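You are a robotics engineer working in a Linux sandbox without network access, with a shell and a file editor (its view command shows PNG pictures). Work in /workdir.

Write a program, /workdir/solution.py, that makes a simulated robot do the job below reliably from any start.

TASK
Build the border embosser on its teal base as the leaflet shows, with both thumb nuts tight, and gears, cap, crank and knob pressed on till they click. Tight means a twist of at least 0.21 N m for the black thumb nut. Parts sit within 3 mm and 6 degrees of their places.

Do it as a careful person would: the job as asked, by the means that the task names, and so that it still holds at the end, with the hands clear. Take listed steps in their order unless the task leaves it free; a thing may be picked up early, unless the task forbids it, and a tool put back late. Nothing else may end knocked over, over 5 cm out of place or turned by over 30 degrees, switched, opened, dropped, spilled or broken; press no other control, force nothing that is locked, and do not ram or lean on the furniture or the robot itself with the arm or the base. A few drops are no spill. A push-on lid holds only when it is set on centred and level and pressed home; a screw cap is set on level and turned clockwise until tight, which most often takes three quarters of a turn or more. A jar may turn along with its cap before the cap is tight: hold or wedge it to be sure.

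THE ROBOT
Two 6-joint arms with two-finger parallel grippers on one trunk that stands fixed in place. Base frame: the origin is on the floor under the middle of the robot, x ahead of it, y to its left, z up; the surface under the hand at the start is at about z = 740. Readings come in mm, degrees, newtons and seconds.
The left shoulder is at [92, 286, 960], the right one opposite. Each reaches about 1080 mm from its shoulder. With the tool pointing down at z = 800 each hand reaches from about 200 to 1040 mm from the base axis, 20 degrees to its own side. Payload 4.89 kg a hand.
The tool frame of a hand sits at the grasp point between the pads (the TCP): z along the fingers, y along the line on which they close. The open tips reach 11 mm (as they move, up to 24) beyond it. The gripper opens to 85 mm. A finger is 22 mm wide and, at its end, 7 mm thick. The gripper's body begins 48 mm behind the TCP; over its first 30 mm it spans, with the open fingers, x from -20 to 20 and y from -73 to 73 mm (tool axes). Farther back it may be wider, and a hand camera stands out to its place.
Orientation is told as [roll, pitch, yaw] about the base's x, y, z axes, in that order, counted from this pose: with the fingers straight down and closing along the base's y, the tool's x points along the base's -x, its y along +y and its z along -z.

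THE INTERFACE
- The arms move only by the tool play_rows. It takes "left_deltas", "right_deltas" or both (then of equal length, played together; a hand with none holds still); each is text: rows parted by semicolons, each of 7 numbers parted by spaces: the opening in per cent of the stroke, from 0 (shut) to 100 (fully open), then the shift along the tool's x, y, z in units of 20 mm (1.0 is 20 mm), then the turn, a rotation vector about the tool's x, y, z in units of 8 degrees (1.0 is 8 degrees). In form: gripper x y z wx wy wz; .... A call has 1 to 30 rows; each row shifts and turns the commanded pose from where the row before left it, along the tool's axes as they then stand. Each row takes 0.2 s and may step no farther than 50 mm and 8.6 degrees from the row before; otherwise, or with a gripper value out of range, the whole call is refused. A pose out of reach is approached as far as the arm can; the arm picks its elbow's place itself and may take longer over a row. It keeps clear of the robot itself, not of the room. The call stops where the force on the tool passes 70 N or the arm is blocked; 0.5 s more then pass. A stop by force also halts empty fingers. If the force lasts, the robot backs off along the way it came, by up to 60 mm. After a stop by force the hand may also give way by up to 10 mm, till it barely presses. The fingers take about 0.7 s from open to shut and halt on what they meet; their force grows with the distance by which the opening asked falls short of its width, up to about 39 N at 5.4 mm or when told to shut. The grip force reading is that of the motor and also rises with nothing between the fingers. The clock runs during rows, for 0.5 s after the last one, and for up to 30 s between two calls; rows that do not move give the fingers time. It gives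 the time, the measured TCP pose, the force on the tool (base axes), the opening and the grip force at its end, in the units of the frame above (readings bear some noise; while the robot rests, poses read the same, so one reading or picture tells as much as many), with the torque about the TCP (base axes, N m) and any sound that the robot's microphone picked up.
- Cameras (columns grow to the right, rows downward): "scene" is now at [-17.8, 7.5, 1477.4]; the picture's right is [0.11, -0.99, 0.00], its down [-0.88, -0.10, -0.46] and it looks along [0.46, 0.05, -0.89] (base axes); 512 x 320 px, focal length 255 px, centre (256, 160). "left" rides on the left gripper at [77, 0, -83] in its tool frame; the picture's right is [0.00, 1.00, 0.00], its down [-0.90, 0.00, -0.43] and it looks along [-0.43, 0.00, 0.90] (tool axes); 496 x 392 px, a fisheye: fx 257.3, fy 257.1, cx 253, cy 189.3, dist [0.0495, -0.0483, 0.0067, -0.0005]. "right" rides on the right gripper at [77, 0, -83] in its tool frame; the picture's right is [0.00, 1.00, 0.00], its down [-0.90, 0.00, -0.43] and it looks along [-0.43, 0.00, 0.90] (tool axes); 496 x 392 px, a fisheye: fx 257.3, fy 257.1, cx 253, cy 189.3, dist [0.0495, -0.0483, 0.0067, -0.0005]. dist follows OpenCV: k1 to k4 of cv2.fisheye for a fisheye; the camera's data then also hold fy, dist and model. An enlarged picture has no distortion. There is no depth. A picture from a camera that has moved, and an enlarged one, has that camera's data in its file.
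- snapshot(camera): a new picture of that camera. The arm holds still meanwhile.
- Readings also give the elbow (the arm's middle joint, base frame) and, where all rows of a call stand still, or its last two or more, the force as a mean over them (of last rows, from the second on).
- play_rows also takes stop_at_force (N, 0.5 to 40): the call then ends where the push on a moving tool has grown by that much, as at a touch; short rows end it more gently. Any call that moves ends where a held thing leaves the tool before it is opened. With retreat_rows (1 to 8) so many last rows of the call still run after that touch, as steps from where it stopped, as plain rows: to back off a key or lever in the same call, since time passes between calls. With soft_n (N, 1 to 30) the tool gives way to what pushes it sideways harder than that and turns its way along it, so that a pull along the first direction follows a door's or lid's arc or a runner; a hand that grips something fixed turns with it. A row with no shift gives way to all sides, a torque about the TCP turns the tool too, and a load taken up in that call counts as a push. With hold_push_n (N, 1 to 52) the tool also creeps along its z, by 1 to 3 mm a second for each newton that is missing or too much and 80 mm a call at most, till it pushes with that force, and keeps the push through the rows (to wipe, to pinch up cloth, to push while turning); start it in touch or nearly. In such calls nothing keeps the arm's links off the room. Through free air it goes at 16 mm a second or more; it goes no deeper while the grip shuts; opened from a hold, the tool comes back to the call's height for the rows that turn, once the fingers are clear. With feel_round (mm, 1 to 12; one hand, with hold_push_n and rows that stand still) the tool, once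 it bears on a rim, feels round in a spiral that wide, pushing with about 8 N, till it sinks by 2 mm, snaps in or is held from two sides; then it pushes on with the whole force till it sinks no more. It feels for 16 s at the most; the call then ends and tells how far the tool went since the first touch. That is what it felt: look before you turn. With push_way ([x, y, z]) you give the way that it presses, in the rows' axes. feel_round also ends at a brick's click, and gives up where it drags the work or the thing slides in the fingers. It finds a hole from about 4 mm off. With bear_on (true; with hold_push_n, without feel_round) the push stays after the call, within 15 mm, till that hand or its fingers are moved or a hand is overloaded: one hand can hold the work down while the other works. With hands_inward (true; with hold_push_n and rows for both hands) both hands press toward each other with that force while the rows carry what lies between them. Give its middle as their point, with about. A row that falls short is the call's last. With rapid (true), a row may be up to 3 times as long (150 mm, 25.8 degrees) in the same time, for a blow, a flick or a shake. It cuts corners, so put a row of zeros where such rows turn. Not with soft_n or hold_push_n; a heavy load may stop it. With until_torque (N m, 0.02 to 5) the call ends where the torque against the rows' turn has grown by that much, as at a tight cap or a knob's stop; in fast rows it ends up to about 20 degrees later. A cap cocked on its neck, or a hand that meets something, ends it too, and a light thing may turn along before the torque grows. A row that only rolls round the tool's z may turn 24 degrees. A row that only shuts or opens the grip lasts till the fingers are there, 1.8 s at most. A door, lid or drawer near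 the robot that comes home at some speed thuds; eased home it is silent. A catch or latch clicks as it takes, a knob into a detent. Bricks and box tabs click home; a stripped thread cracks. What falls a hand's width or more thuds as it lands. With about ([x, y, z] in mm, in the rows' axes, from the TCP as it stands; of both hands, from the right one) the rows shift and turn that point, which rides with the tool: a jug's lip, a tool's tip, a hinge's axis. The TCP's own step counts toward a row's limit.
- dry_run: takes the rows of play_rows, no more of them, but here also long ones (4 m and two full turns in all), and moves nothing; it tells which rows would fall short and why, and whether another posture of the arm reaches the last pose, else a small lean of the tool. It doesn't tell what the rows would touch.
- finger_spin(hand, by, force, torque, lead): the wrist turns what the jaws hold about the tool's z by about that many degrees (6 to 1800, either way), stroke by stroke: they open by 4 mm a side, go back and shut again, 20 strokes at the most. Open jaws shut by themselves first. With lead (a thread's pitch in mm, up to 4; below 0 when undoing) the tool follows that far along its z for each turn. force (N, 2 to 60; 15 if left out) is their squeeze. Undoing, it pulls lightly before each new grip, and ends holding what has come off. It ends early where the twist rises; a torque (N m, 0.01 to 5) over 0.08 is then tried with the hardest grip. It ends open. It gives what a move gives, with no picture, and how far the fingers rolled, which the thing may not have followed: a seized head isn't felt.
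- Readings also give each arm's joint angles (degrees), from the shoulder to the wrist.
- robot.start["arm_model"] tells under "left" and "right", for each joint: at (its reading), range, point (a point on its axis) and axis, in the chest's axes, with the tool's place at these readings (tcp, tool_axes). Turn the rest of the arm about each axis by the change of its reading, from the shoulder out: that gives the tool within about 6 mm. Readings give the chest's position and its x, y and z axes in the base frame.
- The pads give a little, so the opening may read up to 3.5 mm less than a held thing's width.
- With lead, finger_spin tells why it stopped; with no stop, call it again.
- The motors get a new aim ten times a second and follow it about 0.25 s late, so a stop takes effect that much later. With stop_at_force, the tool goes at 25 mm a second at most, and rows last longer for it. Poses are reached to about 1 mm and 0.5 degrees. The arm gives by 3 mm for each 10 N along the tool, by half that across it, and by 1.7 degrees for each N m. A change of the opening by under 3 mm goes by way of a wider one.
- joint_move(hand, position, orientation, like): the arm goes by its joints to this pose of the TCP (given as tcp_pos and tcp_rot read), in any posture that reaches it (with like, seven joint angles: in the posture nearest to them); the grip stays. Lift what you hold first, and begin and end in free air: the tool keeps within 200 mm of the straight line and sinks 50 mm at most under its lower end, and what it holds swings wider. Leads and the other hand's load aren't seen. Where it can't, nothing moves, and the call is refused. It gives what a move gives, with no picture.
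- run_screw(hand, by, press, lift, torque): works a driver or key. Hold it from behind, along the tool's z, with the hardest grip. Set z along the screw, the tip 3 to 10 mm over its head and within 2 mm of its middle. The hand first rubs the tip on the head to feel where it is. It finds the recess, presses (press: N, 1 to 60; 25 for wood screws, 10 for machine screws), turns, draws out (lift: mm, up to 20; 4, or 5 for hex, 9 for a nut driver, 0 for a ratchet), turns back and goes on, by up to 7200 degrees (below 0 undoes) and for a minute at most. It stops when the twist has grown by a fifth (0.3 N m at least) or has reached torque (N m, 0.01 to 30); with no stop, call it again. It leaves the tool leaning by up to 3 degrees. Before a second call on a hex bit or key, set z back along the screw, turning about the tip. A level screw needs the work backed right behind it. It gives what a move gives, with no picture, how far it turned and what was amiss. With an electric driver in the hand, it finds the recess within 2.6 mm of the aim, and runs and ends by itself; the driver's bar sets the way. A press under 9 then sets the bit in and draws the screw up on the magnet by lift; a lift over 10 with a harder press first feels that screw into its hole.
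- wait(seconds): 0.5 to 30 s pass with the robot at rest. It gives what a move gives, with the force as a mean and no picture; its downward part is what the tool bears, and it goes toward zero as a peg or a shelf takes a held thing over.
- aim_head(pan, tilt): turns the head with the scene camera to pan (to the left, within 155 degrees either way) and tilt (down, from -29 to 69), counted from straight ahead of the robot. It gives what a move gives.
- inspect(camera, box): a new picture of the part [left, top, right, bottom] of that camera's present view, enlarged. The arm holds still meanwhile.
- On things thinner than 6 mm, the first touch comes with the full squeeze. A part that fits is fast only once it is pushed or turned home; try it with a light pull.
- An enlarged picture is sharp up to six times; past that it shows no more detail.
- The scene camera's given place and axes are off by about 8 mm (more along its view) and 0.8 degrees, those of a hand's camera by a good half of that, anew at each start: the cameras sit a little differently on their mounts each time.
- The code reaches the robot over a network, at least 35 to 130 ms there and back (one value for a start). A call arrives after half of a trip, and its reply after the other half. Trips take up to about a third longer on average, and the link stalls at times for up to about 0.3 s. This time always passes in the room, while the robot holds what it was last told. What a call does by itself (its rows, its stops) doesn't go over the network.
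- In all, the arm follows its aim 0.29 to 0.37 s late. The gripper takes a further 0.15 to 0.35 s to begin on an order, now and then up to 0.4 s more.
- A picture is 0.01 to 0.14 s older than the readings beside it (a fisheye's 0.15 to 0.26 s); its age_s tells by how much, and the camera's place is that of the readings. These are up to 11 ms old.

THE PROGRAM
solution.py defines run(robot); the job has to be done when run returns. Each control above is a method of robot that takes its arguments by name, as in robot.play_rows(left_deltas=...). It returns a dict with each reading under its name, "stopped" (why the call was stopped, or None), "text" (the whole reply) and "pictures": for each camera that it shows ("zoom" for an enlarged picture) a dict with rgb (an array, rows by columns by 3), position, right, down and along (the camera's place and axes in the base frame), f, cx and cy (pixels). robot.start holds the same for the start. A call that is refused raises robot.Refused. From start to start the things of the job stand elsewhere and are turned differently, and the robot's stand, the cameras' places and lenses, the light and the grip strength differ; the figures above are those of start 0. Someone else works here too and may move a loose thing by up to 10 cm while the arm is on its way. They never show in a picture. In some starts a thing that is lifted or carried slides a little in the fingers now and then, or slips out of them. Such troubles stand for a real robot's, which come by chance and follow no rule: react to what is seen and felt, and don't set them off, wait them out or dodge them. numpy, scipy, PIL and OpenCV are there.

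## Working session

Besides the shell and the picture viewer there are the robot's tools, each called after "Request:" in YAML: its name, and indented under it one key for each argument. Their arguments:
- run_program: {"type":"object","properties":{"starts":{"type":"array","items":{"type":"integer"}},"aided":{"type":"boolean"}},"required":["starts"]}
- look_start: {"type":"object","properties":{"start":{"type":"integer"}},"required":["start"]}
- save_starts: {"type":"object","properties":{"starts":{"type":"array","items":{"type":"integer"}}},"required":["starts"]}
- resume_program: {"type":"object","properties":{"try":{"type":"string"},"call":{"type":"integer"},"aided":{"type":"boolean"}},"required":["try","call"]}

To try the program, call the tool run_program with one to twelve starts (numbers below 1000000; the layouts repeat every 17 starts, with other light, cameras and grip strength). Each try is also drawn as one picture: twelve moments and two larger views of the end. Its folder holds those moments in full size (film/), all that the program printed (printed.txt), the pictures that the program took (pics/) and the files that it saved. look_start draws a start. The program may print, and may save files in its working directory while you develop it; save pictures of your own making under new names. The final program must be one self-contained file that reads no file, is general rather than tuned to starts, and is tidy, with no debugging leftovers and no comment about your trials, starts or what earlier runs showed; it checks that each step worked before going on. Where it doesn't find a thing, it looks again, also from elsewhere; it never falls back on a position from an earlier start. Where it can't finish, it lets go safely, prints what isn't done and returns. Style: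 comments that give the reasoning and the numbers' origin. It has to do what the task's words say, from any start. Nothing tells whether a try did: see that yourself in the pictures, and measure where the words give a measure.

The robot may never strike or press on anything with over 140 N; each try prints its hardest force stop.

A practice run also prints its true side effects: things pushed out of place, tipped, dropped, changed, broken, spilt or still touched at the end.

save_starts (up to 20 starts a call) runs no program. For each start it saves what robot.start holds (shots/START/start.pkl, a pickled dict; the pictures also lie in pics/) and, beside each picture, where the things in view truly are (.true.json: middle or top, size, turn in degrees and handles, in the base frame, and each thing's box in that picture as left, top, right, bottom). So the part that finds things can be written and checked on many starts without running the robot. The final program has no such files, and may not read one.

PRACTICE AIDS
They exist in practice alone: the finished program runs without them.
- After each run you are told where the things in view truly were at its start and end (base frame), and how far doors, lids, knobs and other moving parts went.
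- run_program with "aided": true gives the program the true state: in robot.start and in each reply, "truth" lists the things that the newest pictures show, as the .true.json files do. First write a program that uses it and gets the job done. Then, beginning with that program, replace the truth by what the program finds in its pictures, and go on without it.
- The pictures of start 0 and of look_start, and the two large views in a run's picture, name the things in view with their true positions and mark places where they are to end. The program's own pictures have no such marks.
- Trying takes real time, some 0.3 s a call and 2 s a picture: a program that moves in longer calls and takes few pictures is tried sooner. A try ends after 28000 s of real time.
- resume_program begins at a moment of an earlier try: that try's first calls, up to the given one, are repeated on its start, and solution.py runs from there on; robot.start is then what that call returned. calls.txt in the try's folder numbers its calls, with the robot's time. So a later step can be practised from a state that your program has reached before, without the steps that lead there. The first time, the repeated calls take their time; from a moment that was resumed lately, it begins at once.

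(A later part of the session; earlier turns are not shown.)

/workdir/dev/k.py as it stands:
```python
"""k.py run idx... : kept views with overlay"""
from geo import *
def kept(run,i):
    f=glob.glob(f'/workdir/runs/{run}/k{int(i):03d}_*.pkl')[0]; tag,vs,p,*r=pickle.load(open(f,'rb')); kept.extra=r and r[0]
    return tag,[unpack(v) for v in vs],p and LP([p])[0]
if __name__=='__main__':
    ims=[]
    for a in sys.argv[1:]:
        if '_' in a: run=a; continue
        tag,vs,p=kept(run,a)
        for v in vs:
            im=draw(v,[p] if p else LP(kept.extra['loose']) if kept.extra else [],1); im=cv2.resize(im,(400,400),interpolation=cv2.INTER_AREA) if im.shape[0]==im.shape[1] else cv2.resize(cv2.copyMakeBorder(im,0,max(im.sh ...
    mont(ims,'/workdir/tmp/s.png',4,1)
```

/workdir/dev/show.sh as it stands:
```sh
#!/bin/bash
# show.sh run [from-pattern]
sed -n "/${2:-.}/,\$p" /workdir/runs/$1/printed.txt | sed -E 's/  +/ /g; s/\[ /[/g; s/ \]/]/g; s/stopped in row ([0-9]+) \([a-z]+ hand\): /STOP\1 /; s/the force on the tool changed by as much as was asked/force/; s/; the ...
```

```bash
cd /workdir && export OMP_NUM_THREADS=1 && dev/show.sh 022_start94 "step 8" 200 | head -20; dev/show.sh 022_start98 "CHAOS drop right bush in the bridge" 170 | head -8;  dev/show.sh 022_start100 "CHAOS drop cap" 170 | head -8; dev/show.sh 022_start98 "CHAOS drop right bush in the base" 170 | head -12; dev/show.sh 022_start98 "CHAOS drop far" 170 | head -12; cd dev; python k.py 022_start94 80 81 82 022_start98 98 99 022_start100 155 156
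```

```text
 1137 k91 === step 8 bridge after call 486
 1152 k92 examined bridge [-129.91 -0.08 24.31] 1 [('bridge', array([-0.06, 0.2 , -0.01]), 0, 0.98, 0.95)]
 1152 k92 plan left True 38 0 8.0 5 1.37
 1158 k92 hover [-0.08 0.19 0.07] 0.99
 1166 k93 gripped 38 0.0 11.4 [-1.34 -0.07 -2.69] [-2.7 2.3 9.3]
bridge: the fingers missed the bridge
 1170 k93 look round [-129.5 2.52 120.17]
 1183 k94 in seat [0. 0. 0.] 0.0 0.0 0.0 0.0
Stopped: no bridge is to be seen.
Not done: bridge, left bush in the bridge, right bush in the bridge, left thumb nut, right thumb nut, orange gear, yellow gear, cap, crank, knob.
 1218 k97 CHAOS drop right bush in the bridge [13.1 6.22 64.7]
right bush in the bridge: the held thing left the tool
 1220 k97 look round [13.19 -9.46 179.2]
 1232 k98 in seat [-0.31 0.02 13.45] 0.13 0.3 0.22 -35.74
 1249 k100 examined bush [93.33 -10.32 8.23] 173 []
 1253 k101 examined bush [93.33 -10.32 8.23] 173 []
 1253 k101 look round [93.33 -10.32 8.23]
Stopped: no bush is to be seen.
 2544 k154 CHAOS drop cap [2.14 0.39 62.98]
cap: the held thing left the tool
 2547 k154 look round [1.63 -15.35 203.45]
 2564 k155 in seat [-0.68 -0.02 5.93] 0.99 0.41 0.75 20.6
Stopped: no cap is to be seen.
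Not done: cap, crank, knob.
 314 k10 CHAOS drop right bush in the base [0.04 0.55 31.65]
right bush in the base: the held thing left the tool
 318 k10 look round [-0.17 -16.25 83.46]
 336 k11 in seat [-0.31 0.55 5.26] 0.25 0.69 0.89 71.14
 336 k12 retrieve (True, np.float64(2.5777486688849827))
 343 k12 hover [-0.06 0.06 -0.03] 0.46
 352 k13 gripped 20.8 0.0 35.1 [0.58 0.07 -0.31] [-0.2 0.4 0.6]
right bush in the base: the fingers missed the bush
 357 k13 look round [1.73 -14.46 125.66]
 370 k14 in seat [0.07 0.2 0.3] 0.74 0.96 0.76 106.14
 371 k15 retrieve (True, np.float64(3.2547789340193902))
 374 k15 hover [0.28 -0.47 -0.01] 0.96
 482 k23 CHAOS drop far guide [0.82 0.38 29.25]
far guide: the held thing left the tool
 488 k23 look round [33.9 0.23 94.4]
 507 k24 in seat [-0.65 -0.47 -6.05] 0.85 0.56 0.9 99.6
 508 k25 retrieve (True, np.float64(1.0189771525228644))
 513 k25 hover [-0.2 0.28 -0.] 0.38
 516 k26 short [0.26 -0.9 -22.17] STOP13 force
far guide: the fingers did not get down to the guide
 519 k26 look round [37.09 -2.67 153.4]
 534 k27 in seat [0. 0.46 7.52] 0.15 0.36 0.82 56.64
 548 k29 examined guide [33.2 5.25 42.02] 81 [('guide', array([0.16, 1.17, -2.25]), 72, 0.87, 0.94)]
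 556 k29 plan left False 11.9 60 27.19 5 3.52
```

```bash
cd /workdir; ls; wc -l src/*.py dev/hook.py; cat build.sh; ls runs | tail -20
```

```text
build.sh
data
dev
mont.py
pics
runs
shots
solution.py
src
start0
tmp
    93 src/00_head.py
   202 src/10_shapes.py
   101 src/15_kinds.py
   202 src/20_view.py
   393 src/30_fit.py
   313 src/40_arm.py
   243 src/50_moves.py
   258 src/60_grasps.py
    60 src/65_seats.py
   325 src/70_bench.py
   330 src/80_job.py
    41 dev/hook.py
  2561 total
#!/bin/bash
# build.sh [extra dev file...]: concatenates the sources
cd /workdir; cat src/*.py dev/hook.py > dev/lib.py; cat dev/lib.py "$@" > solution.py
018_start63
019_start53
019_start54
019_start57
019_start59
019_start65
019_start67
019_start68
019_start73
020_start65
020_start73
021_start90
021_start96
021_start99
022_start100
022_start82
022_start86
022_start89
022_start94
022_start98
```

```bash
cd /workdir; cat src/00_head.py src/10_shapes.py src/15_kinds.py
```

```text
"""Builds the border embosser on its teal base, in the order of its leaflet.

All lengths are mm, all angles degrees. Unless told otherwise, places are in the kit's frame:
its origin lies on the table under the middle of the base's two round holes, x points along the
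base's yellow arrow, z up. Each arm finds this frame with its own camera, so that the errors
of its readings and of its camera's mount drop out.
"""
import itertools
from collections import Counter
from functools import cache, cached_property

import cv2
import numpy as np
from scipy import ndimage
from scipy.optimize import least_squares
from scipy.spatial.transform import Rotation

X, Y, Z = np.eye(3)


class Trouble(Exception):
    """A step did not work out."""


class NotFound(Trouble):
    """A part is nowhere to be seen."""


def unit(v):
    v = np.asarray(v, float)
    return v / np.maximum(np.linalg.norm(v, axis=-1, keepdims=True), 1e-9)


def turn(vector):
    """The rotation matrix of a rotation vector in degrees."""
    return cv2.Rodrigues(np.radians(np.asarray(vector, float)))[0]


def turn_vector(R):
    return np.degrees(Rotation.from_matrix(R).as_rotvec())


def angle_between(a, b):
    return np.degrees(np.arccos(np.clip(np.sum(unit(a) * unit(b), -1), -1, 1)))


def heading(v):
    return np.degrees(np.arctan2(v[1], v[0]))


def wrap(angle, period=360):
    return (angle + period / 2) % period - period / 2


class Pose:
    """A rigid placement: p -> R p + t."""

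    def __init__(self, R=None, t=(0, 0, 0)):
        self.R = np.eye(3) if R is None else np.asarray(R, float)
        self.t = np.asarray(t, float)

    def __matmul__(self, other):
        return Pose(self.R @ other.R, self.R @ other.t + self.t)

    def __call__(self, points):
        return np.asarray(points, float) @ self.R.T + self.t

    def local(self, points):
        return (np.asarray(points, float) - self.t) @ self.R

    def inverse(self):
        return Pose(self.R.T, -self.t @ self.R)

    def shifted(self, by):
        return Pose(self.R, self.t + by)

    def turned(self, vector, about):
        R = turn(vector)
        return Pose(R @ self.R, about + R @ (self.t - about))

    @property
    def axis(self):
        return self.R[:, 2]

    @property
    def tilt(self):
        return angle_between(self.axis, Z)

    @property
    def yaw(self):
        return heading(self.R[:, 0])


# ---------------------------------------------------------------------------------------------
# Shapes. The dimensions are those of the kit, measured in close views from several sides.
# ---------------------------------------------------------------------------------------------

def line_samples(a, b, step):
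    """Points and tangents along a line; the ends are left out, for corners are blurred."""
    a, b = np.asarray(a, float), np.asarray(b, float)
    n = max(2, round(np.linalg.norm(b - a) / step))
    return a + (b - a) * ((np.arange(n) + 0.5) / n)[:, None], np.tile(unit(b - a), (n, 1))


def ring_samples(x, y, z, r, step):
    n = max(10, round(2 * np.pi * r / step))
    a = np.arange(n) * 2 * np.pi / n
    return (np.stack([x + r * np.cos(a), y + r * np.sin(a), z + 0 * a], 1),
            np.stack([-np.sin(a), np.cos(a), 0 * a], 1))


def outline_samples(corners, step):
    return joined([line_samples(a, b, step) for a, b in zip(corners, corners[1:] + corners[:1])])


def rectangle(x0, x1, y0, y1, z):
    return [(x0, y0, z), (x1, y0, z), (x1, y1, z), (x0, y1, z)]


def joined(samples):
    return tuple(np.concatenate(part) for part in zip(*samples))


def cone(z0, z1, r0, r1=None, x=0.0, y=0.0, colour=None, outline=True):
    return dict(round=True, lo=(x, y, z0), hi=(x, y, z1), r0=r0, r1=r0 if r1 is None else r1,
                colour=colour, outline=outline)


def box(x0, x1, y0, y1, z0, z1, colour=None, outline=True):
    return dict(round=False, lo=(x0, y0, z0), hi=(x1, y1, z1), r0=0, r1=0,
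                colour=colour, outline=outline)


class Shape:
    """A union of boxes and of cones along z, with the edges that a camera can see on it.

    rings: round creases, as z, radius and, if they are off the axis, x and y.
    bulge: a rounded rim, as z and radius of the ring that is its middle, and its own radius.
    """

    def __init__(self, solids, rings=(), colour=None, step=1.6, bulge=None):
        self.solids, self.step, self.bulge = solids, step, bulge
        self.round = np.array([s["round"] for s in solids])
        lo, hi = (np.array([s[k] for s in solids], float) for k in ("lo", "hi"))
        self.mid, self.half = (lo + hi) / 2, (hi - lo) / 2
        self.r = np.array([(s["r0"] + s["r1"]) / 2 for s in solids])
        self.colours = [s["colour"] or colour for s in solids]
        edges, hull = [], []
        for ring in rings:
            z, r, x, y = (*ring, 0, 0)[:4]
            edges.append(ring_samples(x, y, z, r, step))
        for s in solids:
            (x0, y0, z0), (x1, y1, z1) = s["lo"], s["hi"]
            if s["round"]:
                hull += [ring_samples(x0, y0, z, r, r / 4)[0]
                         for z, r in ((z0, s["r0"]), (z1, s["r1"]))]
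                continue
            faces = [rectangle(x0, x1, y0, y1, z) for z in (z0, z1)]
            hull += faces
            if s["outline"]:
                edges += [outline_samples(face, step) for face in faces]
                edges += [line_samples(a, b, step) for a, b in zip(*faces)]
        self.fixed_edges = joined(edges) if edges else (np.zeros((0, 3)), np.zeros((0, 3)))
        self.hull = np.concatenate(hull)
        self.centre = (self.hull.min(0) + self.hull.max(0)) / 2
        self.reach = np.linalg.norm(self.hull - self.centre, axis=1).max()
        self.height = self.hull[:, 2].max()
        self.cell = 1 + self.reach / 14
        self.core = np.concatenate([self.mid + share * self.half * Z for share in (-0.6, 0, 0.6)])

    @cached_property
    def skin(self):
        """Points on the outside, close enough that no peg passes between them."""
        return np.concatenate([self.hull, self.fixed_edges[0][::3]] + [
            self.edges(self.centre + 300 * way)[0][::3] for way in (X, Y, X + Y, X - Y)])

    def distance(self, points):
        """How far each point lies outside the shape (negative inside)."""
        d = np.abs(points[:, None] - self.mid) - self.half
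        radial = np.hypot(d[..., 0], d[..., 1]) - self.r
        d[..., 0] = np.where(self.round, radial, d[..., 0])
        d[..., 1] = np.where(self.round, -1e3, d[..., 1])
        outside = np.sqrt((np.maximum(d, 0) ** 2).sum(2))
        return (outside + np.minimum(d.max(2), 0)).min(1)

    def hits(self, eye, points, shrink=0.0):
        """For each solid, where the ray from eye through each point enters it, as a share of
        the way to that point; infinite where it misses."""
        way = (points - eye)[:, None]
        way = np.where(np.abs(way) < 1e-9, 1e-9, way)
        start, half = eye - self.mid, self.half - shrink
        a, b = (-half - start) / way, (half - start) / way
        near, far = np.minimum(a, b), np.maximum(a, b)
        square = (way[..., :2] ** 2).sum(2)
        closest = -(way[..., :2] * start[:, :2]).sum(2) / square
        spread = closest ** 2 - ((start[:, :2] ** 2).sum(1) - (self.r - shrink) ** 2) / square
        root = np.sqrt(np.maximum(spread, 0))
        enter = np.maximum(np.where(self.round, closest - root, near[..., :2].max(2)), near[..., 2])
        leave = np.minimum(np.where(self.round, closest + root, far[..., :2].min(2)), far[..., 2])
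        return np.where((enter < leave) & (leave > 0), enter, np.inf)

    def hides(self, eye, points, shrink=0.4):
        return self.hits(eye, points, shrink).min(1) < 1

    def edges(self, eye):
        """The creases and the outlines of round sides that are seen from eye."""
        found = [self.fixed_edges]
        for s in self.solids:
            if not (s["round"] and s["outline"]):
                continue
            (x, y, z0), z1, r0, r1 = s["lo"], s["hi"][2], s["r0"], s["r1"]
            r_at_eye = r0 + (r1 - r0) * (eye[2] - z0) / (z1 - z0)
            cosine = r_at_eye / max(np.hypot(eye[0] - x, eye[1] - y), 1e-6)
            if abs(cosine) >= 1:
                continue
            for side in (1, -1):
                a = np.arctan2(eye[1] - y, eye[0] - x) + side * np.arccos(cosine)
                c, n = np.cos(a), np.sin(a)
                found.append(line_samples((x + r0 * c, y + r0 * n, z0),
                                          (x + r1 * c, y + r1 * n, z1), self.step))
        if self.bulge:
            z, r, rim = self.bulge
            ring, tangents = ring_samples(0, 0, z, r, self.step * r / (r + rim))
            out = np.cross(tangents, Z)
            # The outline runs where the rim's normal is square to the line of sight.
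            across, up = ((eye - ring) * out).sum(1), eye[2] - z
            for side in (1, -1):
                a = np.arctan2(up, across) + side * np.arccos(rim / np.hypot(across, up).clip(rim))
                points = ring + rim * (np.cos(a)[:, None] * out + np.sin(a)[:, None] * Z)
                outer = (np.cos(a) > 0) & (np.sin(a) > -0.4)
                found.append((points[outer], tangents[outer]))
        points, tangents = joined(found)
        seen = ~self.hides(eye, points)
        return points[seen], tangents[seen]


BOARD_TOP, BASE_TOP = 11.0, 27.0
BOARD = (-185.0, 75.0, -320.0, 320.0)
TABLE = (-244.0, 555.0, -650.0, 650.0)
BASE = (-60.0, 48.0, -90.0, 90.0)
SHELF_X, SHELF_Z = 275.0, 630.0  # the front and the underside of the shelf on the far wall
BRIDGE_START_X = -130.0
SHAFT_Y, POST_Y, SLOT_X = 16.0, 70.0, 33.0
POST_TOP = 101.0

# The flat marks on the base's top by which the cameras are calibrated.
BASE_MARKS = joined(
    [outline_samples(rectangle(*BASE, BASE_TOP), 9),
     outline_samples([(-57, -12.1, BASE_TOP), (-57, 12.1, BASE_TOP), (-42.8, 0, BASE_TOP)], 4)]
    + [ring_samples(0, side * SHAFT_Y, BASE_TOP, 6.2, 2) for side in (1, -1)]
    + [outline_samples(rectangle(x - 6.37, x + 6.37, -15.37, 15.37, BASE_TOP), 4)
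       for x in (SLOT_X, -SLOT_X)])


class Body:
    """A shape at a place."""

    def __init__(self, shape, pose=None):
        self.shape, self.pose = shape, pose or Pose()

    @property
    def centre(self):
        return self.pose(self.shape.centre)

    def hides(self, eye, points, shrink=0.4):
        return self.shape.hides(self.pose.local(eye), self.pose.local(points), shrink)


def fixtures():
    """The table, the board with its pegs and holders, and the base with its posts."""
    on = BOARD_TOP
    bodies = [Body(Shape([box(*TABLE, -30, 0)], step=4)),
              Body(Shape([box(*BOARD, 0, on)], step=3)),
              Body(Shape([box(*BASE, on, BASE_TOP)], step=3))]
    small = [box(-151, -131, -271, -263.5, on, 31)]
    for side in (1, -1):
        small += [cone(BASE_TOP, POST_TOP, 4, y=side * POST_Y),
                  cone(on, 27, 3.4, x=35.2, y=side * 135.4),
                  cone(on, 18.5, 3.4, x=-141.2, y=side * 135.4),
                  cone(on, 18, 3.4, x=-141.2, y=side * 208.7 - 5.7),
                  cone(on, 19, 3, x=-53, y=side * 271.5),
                  box(19.2, 51.2, side * 203.3 - 16, side * 203.3 + 16, on, 27),
                  box(24.6, 45.8, side * 271.5 - 20, side * 271.5 + 20, on, 19),
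                  box(-155, -105, side * 43.8 - 5, side * 43.8 + 5, on, 19)]
    for s in small:
        rings = [(z, s["r0"], *s["lo"][:2]) for z in (s["lo"][2], s["hi"][2])] if s["round"] else []
        bodies.append(Body(Shape([s], rings)))
    return bodies


# The leaflet leans back by 31 degrees; its stand fills the room behind it.
LEAFLET = Body(Shape([box(0, 160, -215, 215, 0, 311)], step=4), Pose(turn(31 * Y), (121, 0, 0)))
FIXTURES = fixtures() + [LEAFLET]


class Kind:
    """A sort of part. Its origin is the middle of its underside as it sits in the embosser.

    rests: the tilts from upright (about y, or a rotation vector) in which it lies on a level,
        in the order in which they are preferred for laying it down.
    leans: further tilts that it may have against an edge or on another part.
    grips: where the pads can hold it: the axis along which they close (None if it is round
        there), its width, and two corners of the area midway between the faces that they meet.
    period: the turn about z after which it looks the same; 0 if it is round.
    """

    def __init__(self, name, shape, rests, leans, grips, period=0, reversible=False):
        self.name, self.shape, self.grips = name, shape, grips
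        self.period, self.reversible = period, reversible
        self.rests, self.leans = ([turn(a if np.ndim(a) else a * Y) for a in tilts]
                                  for tilts in (rests, leans))
        self.colour = next((c for c in shape.colours if c != "steel"), "steel")
        areas = np.where(shape.round, np.pi * shape.r ** 2, 4 * shape.half[:, :2].prod(1))
        self.balance = np.average(shape.mid, 0, areas * shape.half[:, 2])

    @cached_property
    def orientations(self):
        """Each rest and lean at enough turns about the vertical that no edge is 3 mm off."""
        found = []
        for R in self.rests + self.leans:
            sweep = self.shape.reach * (1 if self.period else np.hypot(*R[:2, 2]))
            span = 180 if self.reversible or self.period == 180 and abs(R[2, 2]) > 0.99 else 360
            steps = max(1, round(np.radians(span) * min(sweep, max(32, 0.6 * sweep)) / 5.5))
            found += [turn(span * k / steps * Z) @ R for k in range(steps)]
        return found


def round_grip(width, z0, z1):
    return None, width, (0, 0, z0), (0, 0, z1)


def end_grip(length, half):
    return Z, length, (-half, -half, length / 2), (half, half, length / 2)


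def roller(name, colour, length):
    shape = Shape([cone(0, 13, 3.87), cone(13, 58, 15.55, colour=colour), cone(58, length, 3.87)],
                  [(0.7, 3.8), (13.7, 15.3), (57.6, 15.3), (58, 3.87), (length - 1.1, 3.8)], "steel")
    return Kind(name, shape, (90, 0), (78, 103),
                [round_grip(7.7, 59, length - 1), round_grip(31.1, 14, 57)])


def gear(colour):
    # The solid reaches to the teeth's tips; the rings follow their roots, the hub and the bore.
    shape = Shape([cone(1.5, 8.5, 17.6, outline=False), cone(0, 10, 14.2, outline=False),
                   cone(10, 16, 8.82)],
                  [(0, 14.2), (10, 14.2), (10, 8.9), (15.9, 8.85), (15.7, 4.2), (0, 5.3)], colour)
    return Kind(f"{colour} gear", shape, (0, 90, 147, 180), (18, 36, 60, 165),
                [round_grip(17.6, 10, 16), round_grip(34.6, 2, 8), end_grip(16, 6)])


BUSH = Kind("bush", Shape(
    [cone(0, 9, 5.85), cone(9, 15, 10.42)],
    [(0, 4.3), (0.3, 5.6), (9, 5.85), (9.3, 10.4), (15.05, 10.2), (15.05, 5.43)], "bronze"),
    (0, 63, 90, 180), (20, 42, 120, 155),
    [round_grip(20.8, 9, 15), round_grip(11.7, 1, 9), end_grip(15, 3.5)])
GUIDE = Kind("guide", Shape(
    [box(-14.87, 14.87, -5.9, 5.9, 0, 16), box(-14.87, -1.23, -5.9, 5.9, 16, 48.6),
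     box(1.23, 14.87, -5.9, 5.9, 16, 48.6)], (), "white"),
    (0, 90 * X, 90, 180), (76 * X, 104 * X),
    [(Y, 11.9, (-14, 0, 1), (14, 0, 48)), (X, 29.8, (0, -5, 1), (0, 5, 48)),
     (Z, 48.6, (-14, -5, 24.3), (14, 5, 24.3))], 180)
BRASS_ROLLER = roller("brass roller", "brass", 111)
BLACK_ROLLER = roller("black roller", "black", 102)
SPACER = Kind("spacer", Shape(
    [cone(0, 52, 8.85)], [(0, 8.72), (0, 5.41), (52, 8.72), (52, 5.41)], "steel"),
    (0, 90), (70, 110), [round_grip(17.7, 1, 51), end_grip(52, 6)], reversible=True)
BRIDGE = Kind("bridge", Shape(
    [box(-19, 19, -86, 86, 0, 10)],
    [(10, r, 0, side * y) for r, y in ((6.17, SHAFT_Y), (4.54, POST_Y)) for side in (1, -1)], "teal"),
    (0,), (), [(X, 38, (0, -14, 0.5), (0, 14, 9.5))], 360)
NUT = Kind("thumb nut", Shape(
    [cone(0, 6, 7.9), cone(6, 18.2, 14.2)],
    [(0, 7.8), (0, 5.3), (6, 7.9), (6.7, 14.1), (17.6, 14), (18.25, 4.25)], "black"),
    (0, 44, 90, 180), (20, 68, 120, 158), [round_grip(28.3, 6.5, 17.8), end_grip(18.2, 5)])
ORANGE_GEAR, YELLOW_GEAR = gear("orange"), gear("yellow")
CAP = Kind("cap", Shape(
    [cone(0, 10.8, 7.93), cone(10.8, 12, 7.9, 6.8, outline=False)],
    [(0, 7.87), (0, 4.6), (10.7, 7.95)], "black"),
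    (0, 90, 180), (35, 65, 130), [round_grip(15.8, 0.5, 11), end_grip(12, 4.5)])
PIN_X = 52.0
CRANK = Kind("crank", Shape(
    [cone(0, 25, 8.87), box(7, 58.5, -5.92, 5.92, 18.3, 25), cone(25, 41, 2.95, x=PIN_X)],
    [(0, 8.87), (0, 5.3), (25, 8.87), (25, 2.95, PIN_X, 0), (40.6, 2.7, PIN_X, 0)], "steel"),
    (20, 0, turn_vector(turn(3 * Y) @ turn(90 * X)), turn_vector(turn(3 * Y) @ turn(-90 * X)), 162),
    (8, 33), [round_grip(17.7, 1, 24), (Y, 11.9, (12, 0, 18.5), (56, 0, 24.5)), end_grip(25, 6),
              (X, 67.4, (24.8, -5, 18.5), (24.8, 5, 24.5))], 360)
KNOB = Kind("knob", Shape(
    [cone(0, 18, 8.9), cone(18, 22.5, 8.9, 10.3), cone(22.5, 29, 10.3, 10.95),
     cone(29, 32.3, 10.9, 10, outline=False), cone(32.3, 34.6, 10, 6.8, outline=False)],
    [(0, 8.85), (0, 4)], "red", bulge=(29.3, 5.6, 5.35)),
    (0, 86, 180), (25, 60, 110), [round_grip(21.9, 25, 31), round_grip(17.8, 1, 17)])
KINDS = [BUSH, GUIDE, BRASS_ROLLER, BLACK_ROLLER, SPACER, BRIDGE, NUT, ORANGE_GEAR, YELLOW_GEAR,
         CAP, CRANK, KNOB]
```

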